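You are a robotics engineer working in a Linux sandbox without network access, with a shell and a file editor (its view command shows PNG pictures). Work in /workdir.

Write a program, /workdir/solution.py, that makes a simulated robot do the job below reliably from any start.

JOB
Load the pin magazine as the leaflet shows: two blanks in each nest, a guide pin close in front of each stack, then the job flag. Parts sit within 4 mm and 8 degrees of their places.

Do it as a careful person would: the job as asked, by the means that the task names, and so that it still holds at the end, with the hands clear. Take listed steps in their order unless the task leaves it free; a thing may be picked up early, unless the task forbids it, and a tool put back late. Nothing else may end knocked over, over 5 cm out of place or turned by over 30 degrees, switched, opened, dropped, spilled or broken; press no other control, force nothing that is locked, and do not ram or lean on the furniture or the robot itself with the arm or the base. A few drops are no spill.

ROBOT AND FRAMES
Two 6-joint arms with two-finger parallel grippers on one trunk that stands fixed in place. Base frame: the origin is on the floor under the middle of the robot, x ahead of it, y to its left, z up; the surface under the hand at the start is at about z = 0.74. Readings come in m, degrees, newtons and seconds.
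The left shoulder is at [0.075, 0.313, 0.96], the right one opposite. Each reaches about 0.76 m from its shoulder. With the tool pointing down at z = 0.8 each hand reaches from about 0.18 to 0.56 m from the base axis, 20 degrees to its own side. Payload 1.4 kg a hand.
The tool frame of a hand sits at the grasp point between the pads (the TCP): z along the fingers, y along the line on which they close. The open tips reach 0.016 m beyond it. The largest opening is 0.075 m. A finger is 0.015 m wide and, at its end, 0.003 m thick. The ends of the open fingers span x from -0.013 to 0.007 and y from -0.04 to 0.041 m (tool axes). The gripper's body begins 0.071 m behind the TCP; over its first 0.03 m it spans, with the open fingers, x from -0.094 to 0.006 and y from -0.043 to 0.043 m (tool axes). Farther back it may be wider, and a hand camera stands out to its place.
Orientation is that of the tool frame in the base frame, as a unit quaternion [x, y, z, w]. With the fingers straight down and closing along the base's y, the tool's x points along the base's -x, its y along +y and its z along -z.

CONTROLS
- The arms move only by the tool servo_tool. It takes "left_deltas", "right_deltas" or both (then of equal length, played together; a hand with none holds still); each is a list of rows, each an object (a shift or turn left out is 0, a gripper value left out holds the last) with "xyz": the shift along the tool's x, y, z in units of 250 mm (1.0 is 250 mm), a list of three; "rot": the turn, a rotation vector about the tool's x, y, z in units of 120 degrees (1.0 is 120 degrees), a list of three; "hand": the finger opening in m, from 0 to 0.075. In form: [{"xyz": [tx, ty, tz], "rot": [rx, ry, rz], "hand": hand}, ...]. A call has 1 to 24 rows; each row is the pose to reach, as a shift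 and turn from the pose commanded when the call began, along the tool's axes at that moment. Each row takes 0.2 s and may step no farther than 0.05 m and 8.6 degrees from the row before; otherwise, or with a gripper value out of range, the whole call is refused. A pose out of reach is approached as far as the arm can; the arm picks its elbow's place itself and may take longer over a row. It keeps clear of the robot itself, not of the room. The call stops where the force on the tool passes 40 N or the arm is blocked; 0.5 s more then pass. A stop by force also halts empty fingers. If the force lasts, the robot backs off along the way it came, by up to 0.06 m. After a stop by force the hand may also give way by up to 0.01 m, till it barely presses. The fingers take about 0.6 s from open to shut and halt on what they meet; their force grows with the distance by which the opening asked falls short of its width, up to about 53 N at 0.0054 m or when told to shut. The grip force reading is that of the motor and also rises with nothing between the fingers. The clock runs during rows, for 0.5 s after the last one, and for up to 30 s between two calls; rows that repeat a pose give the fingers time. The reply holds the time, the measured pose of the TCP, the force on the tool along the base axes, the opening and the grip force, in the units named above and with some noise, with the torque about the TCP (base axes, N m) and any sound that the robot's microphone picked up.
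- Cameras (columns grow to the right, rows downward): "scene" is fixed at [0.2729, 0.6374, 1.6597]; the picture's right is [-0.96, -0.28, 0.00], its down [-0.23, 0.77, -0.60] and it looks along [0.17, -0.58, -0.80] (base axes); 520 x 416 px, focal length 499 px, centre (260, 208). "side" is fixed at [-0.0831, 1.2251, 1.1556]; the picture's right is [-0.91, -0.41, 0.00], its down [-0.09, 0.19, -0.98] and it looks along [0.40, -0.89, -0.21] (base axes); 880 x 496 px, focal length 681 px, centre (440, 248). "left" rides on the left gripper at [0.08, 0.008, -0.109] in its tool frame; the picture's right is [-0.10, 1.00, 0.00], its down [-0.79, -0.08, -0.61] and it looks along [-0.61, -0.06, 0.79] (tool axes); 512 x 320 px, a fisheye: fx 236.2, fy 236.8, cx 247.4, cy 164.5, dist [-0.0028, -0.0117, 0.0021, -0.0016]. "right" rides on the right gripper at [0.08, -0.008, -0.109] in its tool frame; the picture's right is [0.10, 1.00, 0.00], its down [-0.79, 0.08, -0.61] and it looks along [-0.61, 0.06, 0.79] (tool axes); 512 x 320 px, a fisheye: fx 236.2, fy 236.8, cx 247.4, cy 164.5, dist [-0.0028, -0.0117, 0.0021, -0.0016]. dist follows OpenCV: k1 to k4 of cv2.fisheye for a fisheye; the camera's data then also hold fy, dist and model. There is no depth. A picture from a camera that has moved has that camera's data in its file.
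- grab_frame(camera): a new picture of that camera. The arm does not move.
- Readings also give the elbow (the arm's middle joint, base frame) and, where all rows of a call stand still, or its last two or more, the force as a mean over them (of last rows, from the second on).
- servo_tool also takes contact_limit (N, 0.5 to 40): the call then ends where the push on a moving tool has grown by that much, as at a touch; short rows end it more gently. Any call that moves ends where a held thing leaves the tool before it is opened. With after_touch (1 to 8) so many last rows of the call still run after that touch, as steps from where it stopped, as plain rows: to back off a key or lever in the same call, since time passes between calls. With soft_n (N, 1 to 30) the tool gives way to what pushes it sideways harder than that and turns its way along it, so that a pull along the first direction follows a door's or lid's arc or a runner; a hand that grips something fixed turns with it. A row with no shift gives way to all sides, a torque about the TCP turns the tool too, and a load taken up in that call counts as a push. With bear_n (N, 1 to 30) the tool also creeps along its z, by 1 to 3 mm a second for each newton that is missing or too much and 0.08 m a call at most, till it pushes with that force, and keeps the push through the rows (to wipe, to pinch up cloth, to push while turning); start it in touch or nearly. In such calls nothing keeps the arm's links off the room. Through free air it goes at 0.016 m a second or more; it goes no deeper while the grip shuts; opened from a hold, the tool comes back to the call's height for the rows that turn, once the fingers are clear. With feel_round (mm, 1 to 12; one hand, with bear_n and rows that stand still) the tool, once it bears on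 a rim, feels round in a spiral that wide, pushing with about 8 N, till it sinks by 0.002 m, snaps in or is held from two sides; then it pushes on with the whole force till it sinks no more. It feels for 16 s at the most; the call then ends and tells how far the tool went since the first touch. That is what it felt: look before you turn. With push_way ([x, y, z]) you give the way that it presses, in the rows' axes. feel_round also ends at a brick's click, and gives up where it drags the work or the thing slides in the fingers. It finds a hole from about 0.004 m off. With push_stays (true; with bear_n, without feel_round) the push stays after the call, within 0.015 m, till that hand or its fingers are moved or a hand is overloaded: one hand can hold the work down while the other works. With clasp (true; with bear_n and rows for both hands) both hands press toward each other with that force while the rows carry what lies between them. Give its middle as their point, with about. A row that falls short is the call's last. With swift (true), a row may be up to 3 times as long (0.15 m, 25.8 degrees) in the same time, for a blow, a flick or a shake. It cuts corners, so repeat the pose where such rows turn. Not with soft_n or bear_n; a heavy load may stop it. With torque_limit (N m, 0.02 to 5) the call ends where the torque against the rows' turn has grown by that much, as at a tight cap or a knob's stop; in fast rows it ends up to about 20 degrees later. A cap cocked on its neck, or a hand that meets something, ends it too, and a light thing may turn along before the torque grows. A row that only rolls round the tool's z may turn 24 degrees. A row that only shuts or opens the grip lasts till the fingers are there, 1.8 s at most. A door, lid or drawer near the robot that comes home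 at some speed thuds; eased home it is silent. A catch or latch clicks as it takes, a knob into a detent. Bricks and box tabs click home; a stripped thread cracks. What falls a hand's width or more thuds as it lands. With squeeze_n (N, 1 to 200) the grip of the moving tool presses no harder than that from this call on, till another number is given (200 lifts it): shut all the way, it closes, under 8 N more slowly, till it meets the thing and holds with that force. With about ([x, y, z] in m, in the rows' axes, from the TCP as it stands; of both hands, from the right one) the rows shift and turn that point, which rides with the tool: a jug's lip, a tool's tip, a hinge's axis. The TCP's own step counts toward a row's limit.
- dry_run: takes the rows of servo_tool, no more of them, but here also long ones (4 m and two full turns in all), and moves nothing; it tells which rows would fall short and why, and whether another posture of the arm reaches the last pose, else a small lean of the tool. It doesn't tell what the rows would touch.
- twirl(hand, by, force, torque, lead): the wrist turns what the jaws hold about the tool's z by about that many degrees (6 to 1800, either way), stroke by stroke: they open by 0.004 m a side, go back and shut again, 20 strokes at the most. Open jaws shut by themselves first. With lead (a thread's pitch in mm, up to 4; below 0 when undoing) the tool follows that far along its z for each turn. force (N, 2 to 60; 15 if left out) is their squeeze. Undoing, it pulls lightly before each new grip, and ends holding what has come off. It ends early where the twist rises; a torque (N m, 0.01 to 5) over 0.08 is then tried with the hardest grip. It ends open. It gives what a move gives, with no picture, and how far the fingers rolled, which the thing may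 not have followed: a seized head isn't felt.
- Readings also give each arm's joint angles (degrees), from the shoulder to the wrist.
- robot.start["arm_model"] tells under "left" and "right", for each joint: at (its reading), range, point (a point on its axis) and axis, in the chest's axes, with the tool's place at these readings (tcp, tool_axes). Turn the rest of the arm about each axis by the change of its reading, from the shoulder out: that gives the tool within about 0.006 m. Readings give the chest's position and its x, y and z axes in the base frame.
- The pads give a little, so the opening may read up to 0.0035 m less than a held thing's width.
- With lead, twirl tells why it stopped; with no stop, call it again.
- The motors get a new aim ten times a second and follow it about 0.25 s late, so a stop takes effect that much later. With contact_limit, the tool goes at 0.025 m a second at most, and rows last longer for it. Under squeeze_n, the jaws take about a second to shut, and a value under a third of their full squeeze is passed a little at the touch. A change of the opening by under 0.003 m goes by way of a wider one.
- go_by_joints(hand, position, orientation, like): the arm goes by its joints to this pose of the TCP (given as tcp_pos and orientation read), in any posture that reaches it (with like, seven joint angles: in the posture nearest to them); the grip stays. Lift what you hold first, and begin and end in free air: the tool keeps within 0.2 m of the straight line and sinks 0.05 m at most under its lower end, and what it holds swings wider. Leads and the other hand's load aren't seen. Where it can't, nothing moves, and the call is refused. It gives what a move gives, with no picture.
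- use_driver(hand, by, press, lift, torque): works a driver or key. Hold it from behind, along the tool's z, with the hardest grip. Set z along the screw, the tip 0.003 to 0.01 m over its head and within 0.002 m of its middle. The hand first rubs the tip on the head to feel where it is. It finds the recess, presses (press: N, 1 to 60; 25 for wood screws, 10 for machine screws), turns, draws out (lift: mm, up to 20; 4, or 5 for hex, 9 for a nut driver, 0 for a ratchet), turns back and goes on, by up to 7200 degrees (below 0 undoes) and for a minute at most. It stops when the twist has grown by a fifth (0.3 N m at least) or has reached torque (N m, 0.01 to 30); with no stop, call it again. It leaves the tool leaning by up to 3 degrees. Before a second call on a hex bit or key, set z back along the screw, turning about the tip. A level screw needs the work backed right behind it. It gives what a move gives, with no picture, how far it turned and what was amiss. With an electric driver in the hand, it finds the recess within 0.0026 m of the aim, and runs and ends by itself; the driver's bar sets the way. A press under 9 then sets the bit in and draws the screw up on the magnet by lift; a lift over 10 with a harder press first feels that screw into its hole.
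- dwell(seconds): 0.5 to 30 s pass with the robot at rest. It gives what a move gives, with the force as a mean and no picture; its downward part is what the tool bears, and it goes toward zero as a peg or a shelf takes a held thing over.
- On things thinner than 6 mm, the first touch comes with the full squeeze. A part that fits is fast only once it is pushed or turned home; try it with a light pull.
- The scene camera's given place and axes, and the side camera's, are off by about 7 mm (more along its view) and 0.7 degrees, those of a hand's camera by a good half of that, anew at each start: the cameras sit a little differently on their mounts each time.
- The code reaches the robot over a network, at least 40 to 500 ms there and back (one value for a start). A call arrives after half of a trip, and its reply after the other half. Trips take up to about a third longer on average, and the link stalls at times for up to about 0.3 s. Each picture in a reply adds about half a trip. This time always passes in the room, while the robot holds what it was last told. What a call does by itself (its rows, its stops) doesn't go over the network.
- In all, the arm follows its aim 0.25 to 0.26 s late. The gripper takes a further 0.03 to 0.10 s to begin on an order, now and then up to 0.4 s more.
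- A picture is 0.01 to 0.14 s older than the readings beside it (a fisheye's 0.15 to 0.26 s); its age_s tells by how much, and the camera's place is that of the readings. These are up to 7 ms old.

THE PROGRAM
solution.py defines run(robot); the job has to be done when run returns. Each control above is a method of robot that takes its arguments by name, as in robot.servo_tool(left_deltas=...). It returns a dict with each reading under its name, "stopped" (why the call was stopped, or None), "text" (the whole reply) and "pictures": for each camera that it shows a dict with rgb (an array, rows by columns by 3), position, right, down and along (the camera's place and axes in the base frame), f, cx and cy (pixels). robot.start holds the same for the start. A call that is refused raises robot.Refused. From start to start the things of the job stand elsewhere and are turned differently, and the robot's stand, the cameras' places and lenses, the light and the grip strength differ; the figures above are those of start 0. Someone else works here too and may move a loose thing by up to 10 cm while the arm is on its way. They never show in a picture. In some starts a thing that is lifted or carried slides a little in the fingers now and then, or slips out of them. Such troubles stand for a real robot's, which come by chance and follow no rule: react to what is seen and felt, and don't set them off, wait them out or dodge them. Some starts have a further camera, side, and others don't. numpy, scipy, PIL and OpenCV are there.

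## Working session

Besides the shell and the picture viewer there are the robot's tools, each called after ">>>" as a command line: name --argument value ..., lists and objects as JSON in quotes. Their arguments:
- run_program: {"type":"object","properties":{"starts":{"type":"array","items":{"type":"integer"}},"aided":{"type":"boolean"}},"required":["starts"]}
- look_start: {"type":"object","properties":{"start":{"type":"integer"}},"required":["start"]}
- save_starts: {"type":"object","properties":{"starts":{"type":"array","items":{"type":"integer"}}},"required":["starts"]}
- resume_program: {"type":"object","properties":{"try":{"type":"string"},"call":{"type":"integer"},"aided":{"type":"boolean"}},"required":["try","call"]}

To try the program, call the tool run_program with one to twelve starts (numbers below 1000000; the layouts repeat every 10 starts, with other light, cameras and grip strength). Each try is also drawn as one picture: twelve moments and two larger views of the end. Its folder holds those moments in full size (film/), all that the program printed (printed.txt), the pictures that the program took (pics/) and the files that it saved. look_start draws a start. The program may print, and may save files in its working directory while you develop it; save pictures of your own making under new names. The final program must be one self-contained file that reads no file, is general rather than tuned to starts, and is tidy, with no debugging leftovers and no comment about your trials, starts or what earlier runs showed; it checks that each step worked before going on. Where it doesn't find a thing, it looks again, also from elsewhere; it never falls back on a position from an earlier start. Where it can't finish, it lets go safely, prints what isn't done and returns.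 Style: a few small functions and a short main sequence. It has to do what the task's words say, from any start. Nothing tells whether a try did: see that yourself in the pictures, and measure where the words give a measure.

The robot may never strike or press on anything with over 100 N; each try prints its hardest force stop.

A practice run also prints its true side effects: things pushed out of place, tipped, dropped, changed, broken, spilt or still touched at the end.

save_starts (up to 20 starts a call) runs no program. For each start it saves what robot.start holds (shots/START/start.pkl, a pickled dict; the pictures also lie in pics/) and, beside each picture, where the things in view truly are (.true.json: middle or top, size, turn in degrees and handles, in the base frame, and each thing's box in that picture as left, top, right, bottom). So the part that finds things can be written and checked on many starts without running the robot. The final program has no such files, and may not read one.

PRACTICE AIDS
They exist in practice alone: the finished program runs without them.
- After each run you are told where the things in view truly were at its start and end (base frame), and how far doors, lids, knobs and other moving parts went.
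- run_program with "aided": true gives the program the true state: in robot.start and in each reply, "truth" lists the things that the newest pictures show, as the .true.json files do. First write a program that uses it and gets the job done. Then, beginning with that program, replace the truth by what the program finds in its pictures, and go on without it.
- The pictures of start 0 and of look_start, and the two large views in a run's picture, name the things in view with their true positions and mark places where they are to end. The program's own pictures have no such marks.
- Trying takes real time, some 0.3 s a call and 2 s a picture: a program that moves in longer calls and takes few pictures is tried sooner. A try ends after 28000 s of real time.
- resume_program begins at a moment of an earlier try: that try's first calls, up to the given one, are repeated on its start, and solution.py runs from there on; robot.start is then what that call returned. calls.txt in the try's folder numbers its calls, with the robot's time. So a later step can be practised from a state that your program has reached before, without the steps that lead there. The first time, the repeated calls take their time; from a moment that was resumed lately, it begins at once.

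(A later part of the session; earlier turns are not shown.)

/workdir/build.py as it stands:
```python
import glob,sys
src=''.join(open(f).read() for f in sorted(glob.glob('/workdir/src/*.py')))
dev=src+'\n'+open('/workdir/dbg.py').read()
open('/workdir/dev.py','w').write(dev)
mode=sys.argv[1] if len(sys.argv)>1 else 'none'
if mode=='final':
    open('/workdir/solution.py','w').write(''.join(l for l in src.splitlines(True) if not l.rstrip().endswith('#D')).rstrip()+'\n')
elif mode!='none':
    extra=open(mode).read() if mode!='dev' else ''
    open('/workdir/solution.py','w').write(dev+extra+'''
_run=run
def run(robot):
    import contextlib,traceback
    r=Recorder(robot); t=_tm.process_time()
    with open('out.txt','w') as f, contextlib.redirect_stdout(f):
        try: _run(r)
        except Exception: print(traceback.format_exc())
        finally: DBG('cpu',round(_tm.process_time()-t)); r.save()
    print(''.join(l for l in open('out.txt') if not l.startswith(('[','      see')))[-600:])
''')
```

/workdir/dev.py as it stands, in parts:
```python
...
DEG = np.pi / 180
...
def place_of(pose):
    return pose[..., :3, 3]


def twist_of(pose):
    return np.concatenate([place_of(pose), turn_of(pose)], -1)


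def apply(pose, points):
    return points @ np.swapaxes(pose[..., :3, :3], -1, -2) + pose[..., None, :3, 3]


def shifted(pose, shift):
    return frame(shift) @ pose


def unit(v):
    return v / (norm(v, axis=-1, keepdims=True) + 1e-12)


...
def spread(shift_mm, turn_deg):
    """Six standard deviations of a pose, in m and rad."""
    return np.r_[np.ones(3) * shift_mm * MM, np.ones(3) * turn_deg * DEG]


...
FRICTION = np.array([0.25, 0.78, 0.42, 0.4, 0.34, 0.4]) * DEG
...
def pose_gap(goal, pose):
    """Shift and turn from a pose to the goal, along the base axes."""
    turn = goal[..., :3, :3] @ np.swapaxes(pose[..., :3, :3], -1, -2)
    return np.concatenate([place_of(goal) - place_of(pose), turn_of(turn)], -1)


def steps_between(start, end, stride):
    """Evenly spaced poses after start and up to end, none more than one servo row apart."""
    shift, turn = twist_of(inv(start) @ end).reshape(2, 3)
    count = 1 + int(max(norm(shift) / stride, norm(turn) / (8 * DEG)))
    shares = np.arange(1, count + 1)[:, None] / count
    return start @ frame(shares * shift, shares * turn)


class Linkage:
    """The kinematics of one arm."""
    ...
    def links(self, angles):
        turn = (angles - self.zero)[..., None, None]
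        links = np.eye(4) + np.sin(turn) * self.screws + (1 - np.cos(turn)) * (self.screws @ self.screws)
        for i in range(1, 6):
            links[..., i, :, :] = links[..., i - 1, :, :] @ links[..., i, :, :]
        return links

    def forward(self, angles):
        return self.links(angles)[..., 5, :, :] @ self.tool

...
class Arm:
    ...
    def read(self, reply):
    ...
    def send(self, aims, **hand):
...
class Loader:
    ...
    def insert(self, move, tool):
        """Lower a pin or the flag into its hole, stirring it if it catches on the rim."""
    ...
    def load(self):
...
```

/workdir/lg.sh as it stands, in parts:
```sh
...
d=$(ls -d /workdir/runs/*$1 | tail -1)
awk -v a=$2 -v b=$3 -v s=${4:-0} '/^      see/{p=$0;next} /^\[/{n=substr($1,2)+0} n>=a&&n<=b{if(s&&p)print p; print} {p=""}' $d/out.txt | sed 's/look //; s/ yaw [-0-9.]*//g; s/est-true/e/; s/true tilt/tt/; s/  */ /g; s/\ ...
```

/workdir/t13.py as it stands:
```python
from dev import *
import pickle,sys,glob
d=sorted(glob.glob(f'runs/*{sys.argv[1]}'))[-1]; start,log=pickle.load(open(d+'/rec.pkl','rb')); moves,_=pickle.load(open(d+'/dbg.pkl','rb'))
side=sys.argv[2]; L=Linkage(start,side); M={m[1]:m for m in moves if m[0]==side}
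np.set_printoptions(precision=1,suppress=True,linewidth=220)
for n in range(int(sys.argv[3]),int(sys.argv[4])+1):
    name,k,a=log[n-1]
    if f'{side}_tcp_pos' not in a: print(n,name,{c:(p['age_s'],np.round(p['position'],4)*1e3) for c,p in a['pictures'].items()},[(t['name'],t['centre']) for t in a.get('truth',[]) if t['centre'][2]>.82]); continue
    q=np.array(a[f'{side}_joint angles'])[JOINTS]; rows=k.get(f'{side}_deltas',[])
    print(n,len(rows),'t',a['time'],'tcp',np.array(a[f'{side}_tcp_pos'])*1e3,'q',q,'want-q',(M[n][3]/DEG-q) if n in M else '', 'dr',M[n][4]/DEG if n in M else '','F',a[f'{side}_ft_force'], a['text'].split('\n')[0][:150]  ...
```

```bash
cd /workdir; export OMP_NUM_THREADS=1 OPENBLAS_NUM_THREADS=1; cat > t14.py <<'E'
from dev import *
import pickle,sys,glob
np.set_printoptions(precision=1,suppress=True,linewidth=220)
R=[]
for d in sorted(glob.glob('runs/01[12]_*')):
    start,log=pickle.load(open(d+'/rec.pkl','rb')); moves,_=pickle.load(open(d+'/dbg.pkl','rb'))
    L={s:Linkage(start,s) for s in('left','right')}
    stop=min([i for i,(n,k,a) in enumerate(log) if a.get('stopped')]+[9999])
    for side,n,free,want,dr,ways,q,held in moves:
        if n>stop: continue
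        aim=want+dr+FRICTION*ways
        rows=len(log[n-1][1][f'{side}_deltas']); dt=log[n-1][2]['time']-log[n-2][2].get('time',np.nan)
        R.append((aim[2]/DEG,d[5:],n,free,(want-q)/DEG,(place_of(L[side].forward(want))-place_of(L[side].forward(q)))*1e3,round(dt-rows*.2,1)))
l=L['left']; q=np.array([0,60,0,0,90,0.])*DEG
print('range',l.low/DEG,l.high/DEG)
for e in range(0,50,4):
    q[2]=e*DEG; k=l.links(q); P=apply(k,l.points[:,None])[:,0]; print(e,round(norm(P[3]-P[1])*1e3,1),end='; ')
print()
R.sort(key=lambda r:r[0])
for r in R[:70]: print(round(r[0],1),*r[1:])
E
python t14.py
```

```text
range [-143.  -83.   20.  -84.    7. -113.] [168. 113. 160.  84. 173. 113.]
0 512.5; 4 514.3; 8 515.5; 12 516.1; 16 516.1; 20 515.4; 24 514.1; 28 512.2; 32 509.7; 36 506.5; 40 502.7; 44 498.4; 48 493.4; 
18.0 012_start28 175 True [ 0.1  0.2 -0.5  0.6  0.2  0.1] [-1.3  0.4  0. ] nan
18.0 012_start28 177 True [ 0.1  0.9 -3.2  2.5 -0.2  0.8] [-0.4  2.   5.7] nan
18.0 012_start22 194 True [ 0.1  2.9 -5.7  3.1 -0.1 -0. ] [ 0.5  1.6 -0.7] nan
18.1 012_start22 196 True [-0.1  2.3 -6.1  3.1 -0.2  0.4] [3.4 2.4 6.1] nan
18.2 012_start28 279 True [ 0.1 -0.7  0.6 -0.8 -0.2 -0.1] [1.3 3.  3. ] nan
18.2 012_start28 277 True [-0.   1.3 -3.1  1.3 -0.2  0. ] [1.9 1.8 1.8] nan
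18.3 011_start7 77 True [-0.1  1.2 -4.   2.4  0.3 -0. ] [2.5 2.1 6.3] nan
18.4 012_start22 212 True [ 0.1 -0.1 -0.8  0.  -0.1  0.1] [0.8 2.5 4.7] nan
18.4 011_start7 110 True [ 0.1  0.7 -2.4  0.3 -1.7 -0.7] [ 4.7 -4.6  8.1] nan
18.5 012_start29 218 True [ 0.1 -1.7  3.8 -2.1 -0.1  0. ] [-0.8  0.5 -1.3] nan
18.5 012_start25 359 True [ 0.   0.8 -1.7  1.3  0.1  0.1] [-0.7  0.6  0.3] nan
18.6 011_start7 329 True [-0.1  3.1 -4.   0.8  0.2  0.1] [ 4.6  1.  -9.6] nan
18.6 012_start22 192 True [-0.1  1.4 -2.4  0.7  0.3  0.2] [ 2.2  0.1 -0.8] 0.7
18.6 012_start26 28 True [ 0.2  0.2  0.8 -1.1 -0.   0.2] [-0.1  2.8 -5.3] nan
18.7 012_start25 23 True [ 0.1 -0.7  0.9 -0.6 -0.1  0.3] [-0.2  1.7  2.8] nan
18.7 012_start25 361 True [ 0.1 -0.6  1.  -0.8 -0.2  0.1] [ 0.3 -1.8  0.6] nan
18.7 012_start23 23 True [ 0.2 -1.   3.7 -1.4 -0.3  0. ] [-4.5  0.4 -9.7] nan
18.7 012_start25 160 True [ 0.2  4.  -7.   4.   0.3  0.1] [ 0.6  1.2 -6.6] 1.0
18.7 012_start34 151 True [ 0.1  2.2 -3.5  1.5  0.1 -0.1] [ 1.4 -0.2 -4.3] 0.8
18.8 011_start7 218 True [ 0.1  2.1 -1.2  1.4 -0.  -0. ] [ -3.8   0.9 -19.2] 0.6
18.8 011_start7 187 True [-0.1  2.7 -2.7  2.1 -0.  -0.1] [ -0.2  -1.9 -16.8] nan
18.8 012_start22 210 True [ 0.1 -0.2 -1.9  0.4  0.1 -0.1] [ 2.7  3.9 11.3] 0.7
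18.8 011_start7 105 False [ 0.1  0.8 -2.5  1.   1.  -1.1] [3.8 2.  2.3] nan
18.8 012_start28 88 True [-0.1  1.9 -2.7  1.2 -0.3 -0.2] [ 1.2 -0.2 -5.7] 0.8
18.9 012_start28 295 True [ 0.2 -2.7  4.3 -2.1  0.4 -0.2] [-0.3  0.4  5.9] 0.8
18.9 012_start21 13 True [-0.1  2.5 -4.3  2.7 -0.2  0.2] [ 0.1  1.  -4.9] nan
18.9 012_start29 149 True [-0.2 -2.1  4.3 -2.6  0.  -0.2] [ 1.6 -1.1  0.5] 0.8
18.9 012_start20 291 True [-0.1  0.9 -0.8  0.5  0.4  0.2] [ 1.3  1.8 -3.8] 0.8
18.9 012_start32 40 True [ 0.1 -1.3  1.4 -1.3  0.2  0.5] [1.7 2.1 7.4] 0.7
18.9 012_start28 280 True [-0.2 -1.2  3.3 -1.8 -0.3  0. ] [-0.4 -1.7 -4. ] 0.7
19.0 012_start27 27 True [ 0.  -0.5 -0.7 -0.2 -0.  -0. ] [1.3 3.2 8.5] nan
19.0 012_start27 69 True [-0.   2.1 -4.5  2.  -0.1 -0.1] [ 2.3 -0.9  1.8] 0.7
19.0 011_start7 259 True [ 0.1  2.1 -3.4  1.7  0.2  0.1] [ 0.7 -0.3 -4. ] 0.6
19.1 012_start22 274 True [-0.3  2.9 -4.6  2.6  0.4  0.2] [ 1.3 -3.2 -5.2] 0.8
19.1 012_start24 145 True [-0.1  0.6  1.3 -0.8 -0.1 -0. ] [ -1.3  -0.4 -13.6] 0.6
19.1 011_start7 87 True [ 0.  -2.8  3.7 -2.4  0.5  0. ] [4.  1.3 8.6] nan
19.1 012_start25 301 True [-0.1  3.2 -6.3  3.4 -0.1 -0.2] [ 2.  -0.1 -0.7] 0.9
19.1 011_start7 73 True [ 0.1  2.6 -4.9  1.5 -0.1 -0.4] [ 4.9 -0.8 -0.7] 0.6
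19.1 012_start28 32 True [ 0.2  1.2 -2.3  1.4  0.1  0.1] [-1.6 -0.9 -0.7] 0.9
19.1 011_start3 77 True [-0.1  0.1 -0.7 -0.1  0.  -0.1] [ 2.  -0.2  3.8] 0.8
19.1 012_start25 357 True [-0.2  1.5 -2.3  1.   0.1 -0. ] [ 2.   1.  -2.7] 1.0
19.1 012_start22 40 True [-0.1 -0.7  0.3 -1.1  0.2 -0.2] [3.5 0.6 6.3] 0.7
19.1 011_start3 386 True [ 0.1  1.  -4.6  2.1 -0.2  0. ] [ 1.8 -2.1 11.8] 0.8
19.1 012_start28 173 True [-0.   2.1 -4.   2.   0.3 -0.3] [ 1.3 -0.5 -0.2] 1.0
19.2 011_start7 106 False [-0.   1.9 -4.4  1.6  1.  -0.6] [5.1 2.6 0.9] 0.6
19.2 011_start7 98 True [ 0.   2.1 -4.3  2.4  0.3  0.1] [ 0.3  0.8 -1.1] 0.6
19.2 011_start7 108 True [ 0.1 -1.6 -3.6  3.8 -0.2  0.8] [ 1.8 -1.7 31.7] 0.8
19.2 011_start7 230 True [ 0.1 -0.5 -4.1 -2.3  0.1 -0.3] [19.6  2.  39.9] 0.6
19.2 012_start22 329 True [ 0.   1.9 -3.3  1.8 -0.1  0.1] [-0.  -0.6 -2.4] 0.7
19.2 012_start27 252 True [-0.3  1.2  0.8  0.8 -0.3  0. ] [ -0.9  -4.4 -24.6] 0.7
19.2 011_start3 23 True [ 0.2 -0.   0.1  0.1 -0.1  0. ] [-1.8  1.4 -0.9] nan
19.3 011_start6 26 True [-0.   1.6 -1.9  1.6  0.2  0.2] [-1.2 -2.4 -6.7] nan
19.3 012_start24 160 True [-0.3 -2.2  0.8 -1.3 -0.3 -0.2] [ 4.4 -3.  24.6] 0.8
19.3 012_start29 95 True [-0.1  2.2 -4.4  2.3  0.3  0.3] [ 2.  -0.3  0.6] 0.7
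19.3 012_start24 131 True [ 0.1 -3.4  4.1 -3.6 -0.3  0.3] [ 7.2 -0.4 19.2] 0.6
19.3 012_start34 137 True [-0.1 -2.5  5.9 -2.5 -0.5 -0. ] [-3.   1.6 -6.2] 0.7
19.3 012_start32 144 True [ 0.   0.3 -0.2 -0.6  0.2  0.1] [ 1.6  1.3 -1. ] 0.5
19.3 012_start29 206 True [-0.2 -0.4  0.8 -0.6  0.2 -0.1] [ 1.5 -1.5 -0.2] 0.7
19.3 012_start32 290 True [-0.2 -0.2  0.7 -0.3 -0.3 -0. ] [-0.1  0.8 -2. ] 0.6
19.4 012_start28 275 True [ 0.   1.  -3.3  1.1  0.4  0.3] [3.8 2.1 6.5] 0.8
19.4 012_start25 385 True [ 0.  -0.6  0.7 -0.7  0.   0.4] [ 1.4 -1.4  3.2] 0.9
19.4 012_start23 322 True [ 0.1 -0.5  0.1 -0.6  0.1 -0.3] [ 1.5 -1.6  5.5] nan
19.4 012_start27 178 True [-0.1  2.3 -4.   1.9  0.2 -0.2] [ 2.4  0.1 -3.2] nan
19.4 012_start26 26 True [-0.1  1.2 -1.7  1.1  0.2  0.1] [ 0.7 -2.  -4.1] nan
19.4 011_start3 267 True [ 0.1  0.7 -3.9  1.7  0.   0.3] [ 3.1  2.1 14.1] 0.8
19.4 012_start24 7 True [-0.3 -0.4  1.1  0.7  0.5 -0.4] [-1.5  6.6 -1.8] 0.6
19.4 012_start29 107 True [ 0.1 -0.6  3.3 -2.2 -0.1 -0.3] [-0.6  0.7 -9.7] nan
19.4 012_start27 17 True [-0.2 -4.7  5.6 -3.4 -0.1 -0.3] [ 2.7  0.1 19. ] 0.7
19.4 011_start3 17 True [-0.1  1.3 -2.7  1.2  0.5 -0.1] [ 3.1 -1.   1. ] 0.8
19.5 012_start23 17 True [-0.2  2.2 -4.3  2.4  0.3  0. ] [ 2.5 -1.9 -0.8] 0.6
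```

```bash
cd /workdir; export OMP_NUM_THREADS=1 OPENBLAS_NUM_THREADS=1; sed -i '$d' t14.py; cat >> t14.py <<'E'
A=np.array([r[0] for r in R]); Q=np.array([r[4] for r in R]); P=np.array([r[5] for r in R]); Fr=np.array([r[3] for r in R])
E=[17,20,21,22,23,24,25,26,27,28,30,32,35,40,50,70,180]
for a,b in zip(E,E[1:]):
    m=(A>=a)&(A<b)&Fr
    if m.any(): print(a,m.sum(),'elbow err mean/sd/max',Q[m,2].mean().round(2),Q[m,2].std().round(2),abs(Q[m,2]).max().round(1),'z rms/max',np.sqrt((P[m,2]**2).mean()).round(1),abs(P[m,2]).max().round(1))
E
python t14.py | tail -17
```

```text
0 512.5; 4 514.3; 8 515.5; 12 516.1; 16 516.1; 20 515.4; 24 514.1; 28 512.2; 32 509.7; 36 506.5; 40 502.7; 44 498.4; 48 493.4; 
17 95 elbow err mean/sd/max -1.45 2.94 7.0 z rms/max 10.3 43.4
20 52 elbow err mean/sd/max -0.44 2.39 6.6 z rms/max 10.1 38.4
21 44 elbow err mean/sd/max 0.14 1.89 3.4 z rms/max 6.5 20.4
22 19 elbow err mean/sd/max -0.03 1.47 4.2 z rms/max 5.0 8.3
23 4 elbow err mean/sd/max -0.54 1.84 2.5 z rms/max 11.2 22.4
24 10 elbow err mean/sd/max 0.86 2.66 6.5 z rms/max 4.6 10.3
25 20 elbow err mean/sd/max 0.06 1.4 3.0 z rms/max 4.1 13.6
26 14 elbow err mean/sd/max 0.21 2.26 6.3 z rms/max 4.8 8.8
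27 13 elbow err mean/sd/max 0.04 2.25 6.8 z rms/max 9.1 16.1
28 30 elbow err mean/sd/max -0.35 1.04 3.3 z rms/max 4.4 10.4
30 76 elbow err mean/sd/max -0.03 1.12 4.8 z rms/max 4.5 12.5
32 98 elbow err mean/sd/max 0.11 1.14 3.6 z rms/max 4.4 14.9
35 224 elbow err mean/sd/max -0.03 0.91 3.6 z rms/max 4.7 26.2
40 246 elbow err mean/sd/max 0.09 0.72 3.3 z rms/max 4.1 14.2
50 426 elbow err mean/sd/max -0.0 0.51 2.0 z rms/max 3.0 10.4
70 1598 elbow err mean/sd/max 0.03 0.4 2.3 z rms/max 2.1 16.9
```

```bash
cd /workdir; export OMP_NUM_THREADS=1 OPENBLAS_NUM_THREADS=1; python - <<'E'
import pickle,glob
start,log=pickle.load(open('runs/012_start27/rec.pkl','rb'))
print(log[255][2]['text']); print('-----'); print(log[269][2]['text'])
from collections import Counter
import re
C=Counter()
for d in glob.glob('runs/01[12]_*'):
    s,l=pickle.load(open(d+'/rec.pkl','rb'))
    for n,k,a in l:
        for line in a['text'].split('\n'):
            C[re.sub(r'[-0-9.]+','#',line)[:110]]+=1
for k,v in C.most_common(40): print(v,k)
E
grep -l go_by_joints *.py
```

```text
time: 436.9
left_tcp_pos: [0.1097, 0.5715, 0.9796]
left_orientation: [-0.631, 0.761, 0.088, 0.12]
left_ft_force: [0.8, 1.3, 1.1]
left_mean force: [0.29, 1.47, 0.76]
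left_wrist_torque: [-0.02, 0.0, -0.04]
left_opening: 0.0449
left_gripper_force: 0.0
left_joint angles: [-80.2, -5.4, 0.0, 109.4, 58.9, 88.8, -0.7]
left_elbow: [0.0591, 0.295, 1.223]
right_tcp_pos: [0.6206, 0.1947, 0.8996]
right_orientation: [-0.385, 0.694, 0.283, 0.539]
right_ft_force: [-5.5, -5.9, 4.1]
right_mean force: [-5.48, -4.98, 1.56]
right_wrist_torque: [-0.01, -0.02, 0.03]
right_opening: 0.0488
right_gripper_force: 51.8
right_joint angles: [37.7, 81.6, 0.0, 20.8, 3.4, 71.7, -6.4]
right_elbow: [0.2819, -0.128, 0.9991]
right joints allow a turn about the tool's z of: [0.0, -110.0]
chest position: [0.0003, 0.0001, 0.96]
chest axes: [[1.0, 0.0, 0.0], [0.0, 1.0, 0.0], [0.0, 0.0, 1.0]]
-----
time: 454.1
left_tcp_pos: [0.1096, 0.5712, 0.9793]
left_orientation: [-0.631, 0.761, 0.089, 0.119]
left_ft_force: [0.3, 1.2, -0.5]
left_mean force: [1.02, 0.71, 0.96]
left_wrist_torque: [0.01, 0.01, 0.0]
left_opening: 0.0449
left_gripper_force: 0.1
left_joint angles: [-80.2, -5.5, 0.0, 109.5, 58.9, 88.9, -0.7]
left_elbow: [0.0591, 0.295, 1.223]
right_tcp_pos: [0.6098, 0.1852, 0.8317]
right_orientation: [-0.393, 0.724, 0.282, 0.491]
right_ft_force: [6.4, 5.2, -2.3]
right_mean force: [-33.44, -24.72, 3.76]
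right_wrist_torque: [-0.03, 0.06, 0.0]
right_opening: 0.0488
right_gripper_force: 51.8
right_joint angles: [37.5, 84.0, 0.0, 25.9, 2.5, 70.5, -6.5]
right_elbow: [0.2839, -0.1279, 0.9878]
right joints allow a turn about the tool's z of: [20.0, -110.0]
chest position: [0.0003, 0.0001, 0.96]
chest axes: [[1.0, 0.0, 0.0], [0.0, 1.0, 0.0], [0.0, 0.0, 1.0]]
stops so far: 1, the hardest at 40 N
stopped in row 3 (right hand): the force on the tool passed its limit at 40 N (the readings are from after the stop); the commanded pose is now the measured one
4836 time: #
4836 left_tcp_pos: [#, #, #]
4836 left_orientation: [#, #, #, #]
4836 left_ft_force: [#, #, #]
4836 left_wrist_torque: [#, #, #]
4836 left_opening: #
4836 left_gripper_force: #
4836 left_joint angles: [#, #, #, #, #, #, #]
4836 left_elbow: [#, #, #]
4836 right_tcp_pos: [#, #, #]
4836 right_orientation: [#, #, #, #]
4836 right_ft_force: [#, #, #]
4836 right_wrist_torque: [#, #, #]
4836 right_opening: #
4836 right_gripper_force: #
4836 right_joint angles: [#, #, #, #, #, #, #]
4836 right_elbow: [#, #, #]
4836 chest position: [#, #, #]
4836 chest axes: [[#, #, #], [#, #, #], [#, #, #]]
4686 left_mean force: [#, #, #]
4686 right_mean force: [#, #, #]
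2968 right joints allow a turn about the tool's z of: [#, #]
1868 left joints allow a turn about the tool's z of: [#, #]
1775 taken
649 stops so far: #, the hardest at # N
2 stopped in row # (right hand): the held thing left the tool; the commanded pose is now the measured one
1 stopped in row # (left hand): the held thing left the tool; the commanded pose is now the measured one
1 left hand out of reach, approached as far as the arm can: row # (row #: the arm would meet the robot's body; s
1 stopped in row # (right hand): the force on the tool passed its limit at # N (the readings are from after the 
```

```bash
cd /workdir; cat > x1.py <<'E'
def run(robot):
    np.set_printoptions(precision=2,suppress=True,linewidth=200)
    L=Loader(robot); a=L.arms[1]; K=a.linkage
    def probe(tag):
        out=[]
        for q in ([0,60,14,10,90,0],[0,0,14,10,90,0],[-60,70,14,10,90,0]):
            far=K.forward(np.array(q)*DEG); P=apply(K.links(np.array(q)*DEG),K.points[:,None])[:,0]; u=unit(P[3]-P[1])
            st=twist_of(inv(a.aim)@shifted(far,.03*u))
            r=robot.dry_run(right_deltas=[{"xyz":(st[:3]/.25).tolist(),"rot":(st[3:]/(120*DEG)).tolist()}])
            out.append(r['text'][-260:])
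        print(tag,*out,sep='\n')
    def sync():
        r=robot.go_by_joints(hand='right',position=place_of(a.aim).tolist(),orientation=Rotation.from_matrix(a.aim[:3,:3]).as_quat().tolist(),like=np.insert(a.angles/DEG,2,0).tolist())
        q=a.angles; a.read(r); print('sync',r['time'],(a.angles-q)/DEG,pose_gap(a.aim,K.forward(a.angles))/spread(1,1),r['text'].split('chest axes')[-1][50:],r['stopped'])
    probe('start'); sync(); probe('synced'); sync()
    for e in (40,30,26,24,22,20,18,16):
        q=np.array([0,65,e,10,90,0])*DEG
        a.send(list(steps_between(a.aim,K.forward(q),.04))+[K.forward(q)]*2)
        o=[]
        for k in range(5):
            a.send([a.aim]); o.append((a.angles[2]/DEG,(K.forward(a.angles)-a.aim)[2,3]*1e3))
        print(e,np.array(o).T.round(1).tolist())
        if e in(30,22): sync()
E
python build.py x1.py
```

```text
(no output)
```

>>> run_program --starts '[27]' --aided true

```text
start 27: the program ran to its end; ended at 29 s after 34 calls; force stops 1, the hardest at 40 N; side effects: none; picture: runs/013_start27/film.png
truly, at the start (base frame, m): pin magazine middle [0.494, 0.183, 0.789], turned 7.0 degrees; large blank middle [0.671, -0.02, 0.756], turned -95.0 degrees; large blank middle [0.616, -0.286, 0.756], turned -92.0 degrees; small blank middle [0.462, -0.12, 0.756], turned 166.0 degrees; small blank middle [0.602, -0.006, 0.756], turned -84.0 degrees; small blank middle [0.677, -0.103, 0.756], turned -38.0 degrees; small blank middle [0.537, -0.278, 0.756], turned -20.0 degrees; large blank middle [0.732, -0.232, 0.756], turned 37.0 degrees; large blank middle [0.624, -0.194, 0.756], turned 30.0 degrees; guide pin middle [0.504, 0.473, 0.792], turned -119.0 degrees; guide pin middle [0.482,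 0.434, 0.792], turned -119.0 degrees; guide pin middle [0.46, 0.395, 0.792], turned -119.0 degrees; guide pin middle [0.548, 0.449, 0.792], turned -119.0 degrees; job flag middle [0.504, 0.37, 0.781], turned -119.0 degrees; pin rack middle [0.504, 0.422, 0.753], turned -119.0 degrees
truly, at the end (base frame, m): pin magazine middle [0.494, 0.183, 0.789], turned 7.0 degrees; large blank middle [0.671, -0.02, 0.756], turned -95.0 degrees; large blank middle [0.616, -0.286, 0.756], turned -92.0 degrees; small blank middle [0.462, -0.12, 0.756], turned 166.0 degrees; small blank middle [0.602, -0.006, 0.756], turned -84.0 degrees; small blank middle [0.677, -0.103, 0.756], turned -38.0 degrees; small blank middle [0.537, -0.278, 0.756], turned -20.0 degrees; large blank middle [0.732, -0.232, 0.756], turned 37.0 degrees; large blank middle [0.624, -0.194, 0.756], turned 30.0 degrees; guide pin middle [0.504, 0.473, 0.792], turned -119.0 degrees; guide pin middle [0.482, 0.434, 0.792], turned -119.0 degrees; guide pin middle [0.46, 0.395, 0.792], turned -119.0 degrees; guide pin middle [0.548, 0.449, 0.792], turned -119.0 degrees; job flag middle [0.504, 0.37, 0.781], turned -119.0 degrees; pin rack middle [0.504, 0.422, 0.753], turned -119.0 degrees
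last):
  File "solution.py", line 1564, in run
    try: _run(r)
         ~~~~^^^
  File "solution.py", line 1552, in run
    a.send(list(steps_between(a.aim,K.forward(q),.04))+[K.forward(q)]*2)
    ~~~~~~^^^^^^^^^^^^^^^^^^^^^^^^^^^^^^^^^^^^^^^^^^^^^^^^^^^^^^^^^^^^^^
  File "solution.py", line 925, in send
    raise Setback(f"the {self.side} arm stopped: {reply['stopped'] or 'out of reach'}")
<run_path>.Setback: the right arm stopped: stopped in row 1 (right hand): the force on the tool passed its limit at 40 N (the readings are from after the stop); the commanded pose is now the measured one
```

```bash
cd /workdir; cat $(ls -d runs/* | tail -1)/out.txt
```

```text
[1] REPLY {'right hand would fall short': 'row 1 (row 1: the arm is stretched; short by 0.058 m and 10.0 degrees; no clear posture reaches the last pose from here)'}
[2] REPLY {'right hand would fall short': 'row 1 (row 1: the arm is stretched; short by 0.077 m and 15.0 degrees; no clear posture reaches the last pose from here)'}
[3] REPLY {'right hand would fall short': 'row 1 (row 1: the arm is stretched; short by 0.05 m and 8.0 degrees; no clear posture reaches the last pose from here)'}
start
right hand would fall short: row 1 (row 1: the arm is stretched; short by 0.058 m and 10.0 degrees; no clear posture reaches the last pose from here)
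right hand would fall short: row 1 (row 1: the arm is stretched; short by 0.077 m and 15.0 degrees; no clear posture reaches the last pose from here)
right hand would fall short: row 1 (row 1: the arm is stretched; short by 0.05 m and 8.0 degrees; no clear posture reaches the last pose from here)
sync 1.3 [ 0.03  0.   -0.   -0.   -0.02  0.01] [-0.1  -0.19 -0.   -0.02  0.01 -0.03] 0]] None
[5] REPLY {'right hand would fall short': 'row 1 (row 1: the arm is stretched; short by 0.058 m and 10.0 degrees; no clear posture reaches the last pose from here)'}
[6] REPLY {'right hand would fall short': 'row 1 (row 1: the arm is stretched; short by 0.078 m and 16.0 degrees; no clear posture reaches the last pose from here)'}
[7] REPLY {'right hand would fall short': 'row 1 (row 1: the arm is stretched; short by 0.05 m and 8.0 degrees; no clear posture reaches the last pose from here)'}
synced
right hand would fall short: row 1 (row 1: the arm is stretched; short by 0.058 m and 10.0 degrees; no clear posture reaches the last pose from here)
right hand would fall short: row 1 (row 1: the arm is stretched; short by 0.078 m and 16.0 degrees; no clear posture reaches the last pose from here)
right hand would fall short: row 1 (row 1: the arm is stretched; short by 0.05 m and 8.0 degrees; no clear posture reaches the last pose from here)
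sync 2.5 [0. 0. 0. 0. 0. 0.] [-0.1  -0.19 -0.   -0.02  0.01 -0.03] 0]] None
40 [[41.4, 41.4, 41.4, 41.4, 41.4], [4.3, 4.4, 4.5, 4.6, 4.7]]
30 [[31.5, 31.5, 31.5, 31.5, 31.5], [8.1, 8.1, 8.1, 8.2, 8.2]]
sync 17.3 [-0.01  0.65 -1.31  0.91  0.   -0.  ] [ 0.51  1.52 -7.5   0.12  0.64 -0.17] 0]] None
26 [[26.3, 26.3, 26.3, 26.3, 26.3], [5.3, 5.4, 5.5, 5.5, 5.6]]
24 [[26.4, 26.4, 26.4, 26.4, 26.4], [-65.5, -65.4, -65.4, -65.4, -65.4]]
[34] REPLY {'stopped': 'stopped in row 1 (right hand): the force on the tool passed its limit at 40 N (the readings are from after the stop); the commanded pose is now the measured one', 'stopped in row 1 (right hand)': 'the force on the tool passed its limit at 40 N (the readings are from after the stop); the commanded pose is now the measured one'}
Traceback (most recent call last):
  File "solution.py", line 1564, in run
    try: _run(r)
         ~~~~^^^
  File "solution.py", line 1552, in run
    a.send(list(steps_between(a.aim,K.forward(q),.04))+[K.forward(q)]*2)
    ~~~~~~^^^^^^^^^^^^^^^^^^^^^^^^^^^^^^^^^^^^^^^^^^^^^^^^^^^^^^^^^^^^^^
  File "solution.py", line 925, in send
    raise Setback(f"the {self.side} arm stopped: {reply['stopped'] or 'out of reach'}")
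<run_path>.Setback: the right arm stopped: stopped in row 1 (right hand): the force on the tool passed its limit at 40 N (the readings are from after the stop); the commanded pose is now the measured one

[34] cpu 0
```

```bash
cd /workdir; python t13.py 013_start27 right 14 34 | cut -c1-150; python - <<'E'
import pickle,glob
start,log=pickle.load(open('runs/013_start27/rec.pkl','rb'))
print(log[27][2]['text'][-700:])
print(start['arm_model']['right'])
E
```

```text
14 1 t 10.6 tcp [ 770.3 -302.1  929.5] q [-0.2 64.  41.3  9.  89.6 -0.4] want-q  dr  F [-9.0, -1.1, -0.6] time: 10.6
15 5 t 12.2 tcp [ 788.2 -302.6 1010.9] q [-0.3 63.7 31.9  8.8 89.7 -0.2] want-q  dr  F [-11.9, -0.1, -1.1] time: 12.2
16 1 t 13.1 tcp [ 788.5 -301.7 1013.5] q [-0.2 63.7 31.4  8.9 89.7 -0.2] want-q  dr  F [-6.9, -0.6, -0.6] time: 13.1
17 1 t 13.9 tcp [ 788.5 -301.6 1013.5] q [-0.2 63.7 31.4  8.9 89.7 -0.2] want-q  dr  F [-6.4, -0.7, -0.6] time: 13.9
18 1 t 14.8 tcp [ 788.5 -301.6 1013.5] q [-0.2 63.7 31.4  8.9 89.7 -0.2] want-q  dr  F [-6.1, -0.1, -0.7] time: 14.8
19 1 t 15.6 tcp [ 788.5 -301.6 1013.6] q [-0.2 63.7 31.4  8.9 89.7 -0.2] want-q  dr  F [-6.7, -0.4, -0.6] time: 15.6
20 1 t 16.5 tcp [ 788.6 -301.5 1013.6] q [-0.2 63.7 31.4  8.9 89.7 -0.2] want-q  dr  F [-5.8, 0.0, -0.9] time: 16.5
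21 0 t 17.3 tcp [ 789.  -301.6 1012.9] q [-0.2 64.4 30.1  9.8 89.7 -0.2] want-q  dr  F [-8.7, 0.1, -1.9] time: 17.3
22 3 t 18.6 tcp [ 792.3 -301.2 1040.1] q [-0.1 64.5 26.8  9.6 89.7 -0.2] want-q  dr  F [-8.7, -0.1, -2.2] time: 18.6
23 1 t 19.5 tcp [ 792.5 -301.6 1043.6] q [-0.1 64.5 26.3  9.6 89.7 -0.2] want-q  dr  F [-7.9, 0.1, -2.5] time: 19.5
24 1 t 20.3 tcp [ 792.5 -301.5 1043.7] q [-0.1 64.5 26.3  9.6 89.7 -0.2] want-q  dr  F [-8.0, 0.0, -1.5] time: 20.3
25 1 t 21.2 tcp [ 792.5 -301.5 1043.8] q [-0.1 64.5 26.3  9.6 89.7 -0.2] want-q  dr  F [-7.5, -0.6, -1.6] time: 21.2
26 1 t 22.0 tcp [ 792.5 -301.5 1043.8] q [-0.1 64.5 26.3  9.6 89.8 -0.2] want-q  dr  F [-7.1, -0.3, -1.6] time: 22.0
27 1 t 22.9 tcp [ 792.5 -301.4 1043.9] q [-0.1 64.5 26.2  9.6 89.8 -0.2] want-q  dr  F [-7.2, 0.1, -1.4] time: 22.9
28 3 t 24.3 tcp [ 790.4 -301.2  997.7] q [-0.1 67.9 25.  13.5 89.7 -0.2] want-q  dr  F [-20.6, 0.1, -7.4] time: 24.3
29 1 t 25.1 tcp [ 789.2 -301.   989.4] q [-0.1 67.7 26.4 13.2 89.7 -0.2] want-q  dr  F [-36.5, 0.6, -10.0] time: 25.1
30 1 t 26.0 tcp [ 789.2 -300.9  989.5] q [-0.1 67.7 26.4 13.2 89.7 -0.2] want-q  dr  F [-36.0, 0.2, -10.2] time: 26.0
31 1 t 26.8 tcp [ 789.2 -300.9  989.5] q [-0.1 67.7 26.4 13.2 89.7 -0.2] want-q  dr  F [-36.3, 0.0, -10.3] time: 26.8
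32 1 t 27.7 tcp [ 789.2 -300.9  989.5] q [-0.1 67.7 26.4 13.2 89.7 -0.2] want-q  dr  F [-36.2, 0.6, -10.9] time: 27.7
33 1 t 28.5 tcp [ 789.2 -300.9  989.5] q [-0.1 67.7 26.4 13.2 89.7 -0.2] want-q  dr  F [-36.4, -0.1, -9.5] time: 28.5
34 3 t 29.4 tcp [ 789.5 -301.4  972.7] q [-0.2 69.8 24.5 14.7 89.7 -0.2] want-q  dr  F [9.2, -1.1, -0.4] time: 29.4
.1]
left_wrist_torque: [0.01, -0.02, -0.03]
left_opening: 0.0749
left_gripper_force: 0.1
left_joint angles: [-48.0, 2.9, 0.0, 104.9, 71.6, 90.7, -47.9]
left_elbow: [0.0819, 0.3251, 1.2242]
right_tcp_pos: [0.7904, -0.3012, 0.9977]
right_orientation: [-0.001, 0.8, 0.0, 0.6]
right_ft_force: [-20.6, 0.1, -7.4]
right_mean force: [-25.25, -0.12, -7.4]
right_wrist_torque: [0.0, 0.09, 0.03]
right_opening: 0.0749
right_gripper_force: 0.0
right_joint angles: [-0.1, 67.9, 0.0, 25.0, 13.5, 89.7, -0.2]
right_elbow: [0.325, -0.3011, 1.0601]
right joints allow a turn about the tool's z of: [110.0, -110.0]
chest position: [0.0003, 0.0001, 0.96]
chest axes: [[1.0, 0.0, 0.0], [0.0, 1.0, 0.0], [0.0, 0.0, 1.0]]
{'at': [-18.91, 6.53, 0.0, 101.39, 72.71, 90.19, -18.85], 'range': [[-148.0, 173.0], [-88.0, 118.0], [0.0, 0.0], [2.0, 175.0], [-88.0, 88.0], [2.0, 178.0], [-118.0, 118.0]], 'point': [[0.06, -0.3, -0.0409], [0.0789, -0.3065, 0.0], [0.0789, -0.3065, 0.0], [0.1073, -0.3162, 0.2623], [0.3453, -0.3977, 0.244], [0.3819, -0.4103, 0.1696], [0.3442, -0.3975, 0.1347]], 'axis': [[0.0, 0.0, 1.0], [0.3241, 0.946, 0.0], [0.0, 0.0, 0.0], [0.3241, 0.946, 0.0], [0.3241, 0.946, 0.0], [-0.946, 0.3241, 0.0108], [-0.0113, 0.0003, -0.9999]], 'slides': [False, False, False, False, False, False, False], 'tcp': [0.2987, -0.3974, 0.0042], 'tool_axes': [[-0.9999, 0.0011, 0.0113], [0.0011, 1.0, 0.0003], [-0.0113, 0.0003, -0.9999]]}
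```

```bash
cd /workdir; grep -n "MOVE\|SETBACK\|LOST\|FOUND" runs/012_start28/out.txt | tail -22 | cut -c1-170; echo; tail -32 runs/012_start28/out.txt | grep -v "SETB\|Setb" | cut -c1-220 | head -14
```

```text
67:[83] MOVE the lower blank of nest 2 left 2.6  pitch 59 spin 0 tip [ 0.6  0.  20. ] off [0. 0. 0.]
80:[111] LOST small blank
82:[111] FOUND small blank 2.63 est [145.9 678.2  16. ] tilt 0.0 yaw 153 | est-true [209.8 440.2  -0. ] true tilt 0 yaw 116.0
88:[119] MOVE the lower blank of nest 3 right 1.6  pitch 0 spin -180 tip [-4.5  0.  12. ] off [ 0. -0.  0.]
94:[128] LOST small blank
96:[128] FOUND small blank 2.85 est [ 34.3 202.8  16. ] tilt 0.0 yaw 153 | est-true [-1.7 -0.  -0. ] true tilt 0 yaw 160.0
97:[128] SETBACK work_on the small blank is not where it was
99:[128] MOVE the lower blank of nest 3 right 1.7  pitch 0 spin -180 tip [-4.5  0.  12. ] off [ 0. -0.  0.]
115:[160] MOVE the upper blank of nest 1 right 4.3  pitch 56 spin 30 tip [ 0.1  0.  12. ] off [ 0.1 -0.2  3. ]
135:[209] MOVE the upper blank of nest 1 left 0.2 slide pitch 45 spin 0 tip [-1.4  0.  12. ] off [ 0. -0.  0.]
149:[234] MOVE the upper blank of nest 4 right 0.5  pitch 35 spin 10 tip [-2.6  0.  12. ] off [0. 0. 0.]
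165:[260] MOVE the upper blank of nest 2 right 5.0  pitch 45 spin 10 tip [-1.4  0.  12. ] off [0. 0. 0.]
183:[296] MOVE the upper blank of nest 2 left 0.9 slide pitch 45 spin 0 tip [-1.4  0.  12. ] off [-0.  0.  0.]
195:[321] SETBACK work_on no grip brings a part there
197:[321] SETBACK work_on no grip brings a part there
199:[321] SETBACK work_on no grip brings a part there
201:[321] SETBACK work_on no grip brings a part there
203:[321] SETBACK work_on no grip brings a part there
205:[321] SETBACK work_on no grip brings a part there
207:[321] SETBACK work_on no grip brings a part there
209:[321] SETBACK work_on no grip brings a part there
211:[321] SETBACK work_on no grip brings a part there

[296] MOVE the upper blank of nest 2 left 0.9 slide pitch 45 spin 0 tip [-1.4  0.  12. ] off [-0.  0.  0.]
      see ma0.99/1.1/304 sm0.93/0.3/70 sm0.87/0.9/39 la0.95/0.5/78 sm0.94/0.6/54 la1.00/0.8/24 la0.97/0.5/60
[303] look left est [-38.   16.2  72. ] tilt 0.0 yaw 90 | est-true [-0.6 -0.6 -0. ] true tilt 0 yaw 50.0 F [-1.5  0.3  1.2]
      see ma0.99/0.8/369 sm0.96/0.3/74 sm0.88/0.5/41 la0.96/0.2/81 sm0.95/0.6/58 la1.00/0.5/44 la0.97/0.7/63
[305] look left est [-38.   16.2  72. ] tilt 0.0 yaw 90 | est-true [-0.6 -0.6 -0. ] true tilt 0 yaw 50.0 F [-0.2  0.5  1.8]
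      see (2.1) (2.1) (1.9) (2.4) (0.4) (1.4) (0.9) ma0.94/0.9/479 sm0.89/0.9/80 sm0.85/0.2/48 la0.79/0.5/87 sm0.98/0.2/64 la1.00/0.5/49 la0.98/0.9/65
[312] look left est [-37.9  16.3  72. ] tilt 0.0 yaw 90 | est-true [-0.5 -0.5 -0. ] true tilt 0 yaw 50.0 F [ 1.7 -0.1  0.3]
[313] closed 0.0351 [ 0.9 -0.7  0.7]
      see (2.6) (0.6) ma0.93/1.3/468 sm0.91/0.9/82 sm0.87/0.7/47 la0.93/0.3/87 sm0.98/0.4/62 la0.98/0.6/49 la0.98/0.8/65
[316] look left est [-42.8  17.7  73.9] tilt 0.7 yaw 91 | est-true [-0.4 -0.5 -0.1] true tilt 0 yaw 51.0 F [-3.2  2.2 -1.3]
      see ma0.97/0.9/409 sm0.92/0.6/73 sm0.97/0.7/40 la0.95/0.2/81 sm0.97/0.4/58 la1.00/0.4/44 la0.98/0.5/61
[321] look left est [-43.   19.7  72. ] tilt 0.0 yaw -0 | est-true [-0.6 -0.8 -0. ] true tilt 0 yaw 50.0 F [-0.5 -0.4 -1.3]
Not done: the upper blank of nest 3, the guide pin of nest 1, the guide pin of nest 4, the guide pin of nest 2, the guide pin of nest 3, the job flag.
[324] cpu 76
```

```bash
cd /workdir; for s in 22 26 29; do echo == $s; grep -B2 "MOVE the \(guide\|job\)" runs/012_start$s/out.txt | sed 's/look //; s/ yaw [-0-9.]*//g; s/est-true/e/; s/true tilt/tt/; s/  */ /g; s/\[ /[/g; s/ \]/]/g' | grep -v "^--\| see" | cut -c1-110; done
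```

```text
== 22
[314] right est [43.4 19.5 72.] tilt 0.0 | e [0.8 -1.2 -0.] tt 0 F [0.7 0.1 -1.8]
[314] MOVE the guide pin of nest 1 left 1.1 pitch 35 spin 0 tip [-2.6 0. 77.] off [0. 0. 6.]
[347] left est [-129. -21.4 52.] tilt 0.0 | e [0.4 0.7 -0.] tt 0 F [-1. -0.2 -0.5]
[347] MOVE the guide pin of nest 4 left 1.1 pitch 35 spin 0 tip [-2.6 0. 77.] off [0. 0. 6.]
[375] left est [129.1 -21.4 50.3] tilt 0.1 | e [0.3 -1.1 -1.7] tt 0 F [0.4 -1.1 -2.]
[375] MOVE the guide pin of nest 2 left 1.1 pitch 35 spin 0 tip [-2.6 0. 77.] off [0. 0. 6.]
[398] left est [-43. -5.7 49.3] tilt 0.3 | e [0.4 -0.2 -2.7] tt 0 F [-0.7 -0.1 -1.6]
[398] MOVE the guide pin of nest 2 left 2.5 pitch 52 spin 0 tip [-0.5 0. 77.] off [0. 0. 6.]
[427] left est [-43. -5.5 50.4] tilt 0.1 | e [0.5 -0. -1.6] tt 0 F [-0.3 -0.7 -1.3]
[427] MOVE the guide pin of nest 3 left 1.1 pitch 35 spin 0 tip [-2.6 0. 77.] off [0. 0. 6.]
[456] left est [42.8 -5.5 50.4] tilt 0.2 | e [-0.1 -0.5 -1.6] tt 0 F [0.1 -0.2 -1.1]
[456] MOVE the job flag left 0.1 pitch 35 spin -90 tip [-0. -2.6 46.] off [0. 0. 0.]
== 26
[258] right est [43.1 20.4 72.] tilt 0.0 | e [0.2 0.1 -0.] tt 0 F [-0.1 -1.4 -1.1]
[258] MOVE the guide pin of nest 1 left 1.1 pitch 35 spin 0 tip [-2.6 0. 77.] off [0. 0. 6.]
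[286] left est [-129.1 -21.6 50.7] tilt 0.2 | e [-0.3 -0.7 -1.3] tt 0 F [0.2 -0.5 -2.2]
[286] MOVE the guide pin of nest 4 left 1.1 pitch 35 spin 0 tip [-2.6 0. 77.] off [0. 0. 6.]
[315] left est [128.7 -21.6 49.9] tilt 0.4 | e [-1.1 -0.7 -2.1] tt 0 F [0.5 0.7 -1.2]
[315] MOVE the guide pin of nest 4 left 2.4 pitch 52 spin 0 tip [-0.5 0. 77.] off [0. 0. 6.]
[344] left est [128.9 -21.5 50.] tilt 0.1 | e [-0.9 -0.6 -2.] tt 0 F [0.2 0.2 -2.2]
[344] MOVE the guide pin of nest 2 left 1.0 pitch 35 spin 0 tip [-2.6 0. 77.] off [0. 0. 6.]
[367] left est [-43.4 -5.6 49.2] tilt 0.5 | e [-1. -0.3 -2.8] tt 0 F [-0.3 -0.6 -2.]
[367] MOVE the guide pin of nest 2 left 2.3 pitch 52 spin 0 tip [-0.5 0. 77.] off [0. 0. 6.]
[396] left est [-43.2 -5.3 54.9] tilt 0.2 | e [-0.8 0.1 2.9] tt 0 F [0.3 0.4 -2.2]
[396] MOVE the guide pin of nest 2 left 2.3 pitch 52 spin 0 tip [-0.5 0. 77.] off [0. 0. 6.]
[423] left est [-43.3 -5.3 55.] tilt 0.2 | e [-0.9 0.1 3.] tt 0 F [0.2 0.2 -1.1]
[423] MOVE the guide pin of nest 2 left 2.3 pitch 52 spin 0 tip [-0.5 0. 77.] off [0. 0. 6.]
[449] left est [-43.1 -5.3 54.7] tilt 0.1 | e [-0.7 0.1 2.7] tt 0 F [-0.6 0. -0.9]
[449] MOVE the guide pin of nest 3 left 1.0 pitch 35 spin 0 tip [-2.6 0. 77.] off [0. 0. 6.]
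[475] left est [42.7 -5.7 48.5] tilt 0.4 | e [-0.9 -0.9 -3.5] tt 0 F [0.5 0.8 -2.2]
[475] MOVE the guide pin of nest 3 left 2.3 pitch 52 spin 0 tip [-0.5 0. 77.] off [0. 0. 6.]
[504] left est [42.8 -5.3 54.7] tilt 0.2 | e [-0.8 -0.5 2.7] tt 0 F [-0.4 0.2 -1.6]
[504] MOVE the guide pin of nest 3 left 2.3 pitch 52 spin 0 tip [-0.5 0. 77.] off [0. 0. 6.]
[532] left est [42.9 -5.3 54.4] tilt 0.1 | e [-0.7 -0.6 2.4] tt 0 F [-0.1 0. -2.7]
[532] MOVE the job flag left 0.0 pitch 35 spin -90 tip [-0. -2.6 46.] off [0. 0. 0.]
== 29
[242] right est [42.9 19.6 72.] tilt 0.0 | e [0.7 0.7 -0.] tt 0 F [-0.1 -2. -2.4]
[242] MOVE the guide pin of nest 1 left 1.1 pitch 35 spin 0 tip [-2.6 0. 77.] off [0. 0. 6.]
[271] left est [-129.2 -21.5 51.] tilt 0.2 | e [0.6 -0.3 -1.] tt 0 F [-0.2 0. -0.8]
[271] MOVE the guide pin of nest 4 left 1.1 pitch 35 spin 0 tip [-2.6 0. 77.] off [0. 0. 6.]
[304] left est [128.8 -21.6 49.2] tilt 0.3 | e [0.6 0.9 -2.8] tt 0 F [-0.2 -0.1 -1.5]
[304] MOVE the guide pin of nest 4 left 2.4 pitch 52 spin 0 tip [-0.5 0. 77.] off [0. 0. 6.]
[328] left est [128.9 -21.4 52.2] tilt 0.0 | e [0.7 1.1 0.2] tt 0 F [0.1 0.9 -2.1]
[328] MOVE the guide pin of nest 2 left 1.1 pitch 35 spin 0 tip [-2.6 0. 77.] off [0. 0. 6.]
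[351] left est [-43.3 -5.7 48.6] tilt 0.4 | e [0.1 -0. -3.4] tt 0 F [-0.4 -0.3 -2.1]
[351] MOVE the guide pin of nest 2 left 2.4 pitch 52 spin 0 tip [-0.5 0. 77.] off [0. 0. 6.]
[380] left est [-43.1 -5.3 54.9] tilt 0.1 | e [0.3 0.3 2.9] tt 0 F [-0.9 0.8 -2.8]
[380] MOVE the guide pin of nest 2 left 2.3 pitch 52 spin 0 tip [-0.5 0. 77.] off [0. 0. 6.]
[402] left est [-43. -5.3 54.9] tilt 0.1 | e [0.3 0.4 2.9] tt 0 F [0.2 -0.3 -1.9]
[402] MOVE the guide pin of nest 2 left 2.4 pitch 52 spin 0 tip [-0.5 0. 77.] off [0. 0. 6.]
[426] left est [-43.1 -5.3 54.7] tilt 0.1 | e [0.3 0.4 2.7] tt 0 F [0.1 -0.2 -2.6]
[426] MOVE the guide pin of nest 3 left 1.1 pitch 35 spin 0 tip [-2.6 0. 77.] off [0. 0. 6.]
[451] left est [44.5 -5.7 50.] tilt 1.8 | e [1.6 0.3 -2.] tt 0 F [0.9 0.3 -1.]
[451] MOVE the job flag left 0.0 pitch 35 spin -90 tip [-0. -2.6 46.] off [0. 0. 0.]
```

```bash
cd /workdir; grep -n "LOST\|FOUND" runs/012_start28/out.txt | cut -c1-150; sed -n 78,84p runs/012_start28/out.txt | cut -c1-400; python ov.py 012_start28 111,
```

```text
2:[3] FOUND large blank 2.89 est [-10.6 329.4  16. ] tilt 0.0 yaw 153 | est-true [-1.5 -2.9 -0. ] true tilt 0 yaw 144.0
4:[3] FOUND small blank 2.89 est [-64.6 235.7  16. ] tilt 0.0 yaw 153 | est-true [-0.6 -2.3 -0. ] true tilt 0 yaw 116.0
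6:[3] FOUND small blank 2.86 est [ 96.7 192.5  16. ] tilt 0.0 yaw 153 | est-true [-1.3  0.1 -0. ] true tilt 0 yaw 217.0
8:[3] FOUND large blank 2.84 est [104.2 361.2  16. ] tilt 0.0 yaw 153 | est-true [-2.3 -2.  -0. ] true tilt 0 yaw 42.0
10:[3] FOUND small blank 2.73 est [218.1 201.9  16. ] tilt 0.0 yaw 153 | est-true [-0.8  1.4 -0. ] true tilt 0 yaw 173.0
12:[3] FOUND small blank 2.73 est [ 34.3 201.3  16. ] tilt 0.0 yaw 153 | est-true [-1.6 -1.5 -0. ] true tilt 0 yaw 160.0
14:[3] FOUND large blank 2.69 est [ 50.  269.7  16. ] tilt 0.0 yaw 153 | est-true [-1.7 -1.4 -0. ] true tilt 0 yaw 154.0
16:[3] FOUND large blank 2.57 est [187.1 126.7  16. ] tilt 0.0 yaw 153 | est-true [-0.4  1.1 -0. ] true tilt 0 yaw 51.0
80:[111] LOST small blank
82:[111] FOUND small blank 2.63 est [145.9 678.2  16. ] tilt 0.0 yaw 153 | est-true [209.8 440.2  -0. ] true tilt 0 yaw 116.0
94:[128] LOST small blank
96:[128] FOUND small blank 2.85 est [ 34.3 202.8  16. ] tilt 0.0 yaw 153 | est-true [-1.7 -0.  -0. ] true tilt 0 yaw 160.0
[106] look left est [-42.2   0.2  50.9] tilt 0.2 yaw 90 | est-true [-0.2 -1.  -0.1] true tilt 0 yaw 170.0 F [-1.3  0.3  0.8]
      see (5.8) (1.2) (1.4) (0.4) ma0.82/1.8/817 sm!0.64/0.9/78 sm0.83/1.0/78 la0.80/0.5/88 la0.85/0.5/66 sm!0.41/0.6/22 sm!0.50/1.1/16
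[111] LOST small blank
      see sm!0.24/1.8/42 sm!0.00/0.0/14 sm!0.24/0.4/29 sm!0.37/0.4/41 sm!0.60/0.5/15 sm!0.14/0.8/21 sm!0.23/0.1/22 sm!0.24/0.3/29 sm0.93/0.9/14
[111] FOUND small blank 2.63 est [145.9 678.2  16. ] tilt 0.0 yaw 153 | est-true [209.8 440.2  -0. ] true tilt 0 yaw 116.0
[111] look left est [-43.3  20.7  43.7] tilt 0.1 yaw 90 | est-true [-0.   2.   0.7] true tilt 0 yaw 170.0 F [ 0.2 -0.4 -0.5]
      see (2.3) (1.4) (1.1) ma0.82/1.6/796 sm0.83/0.3/78 la0.76/0.4/88 la0.83/0.5/64 la0.96/0.3/24
```

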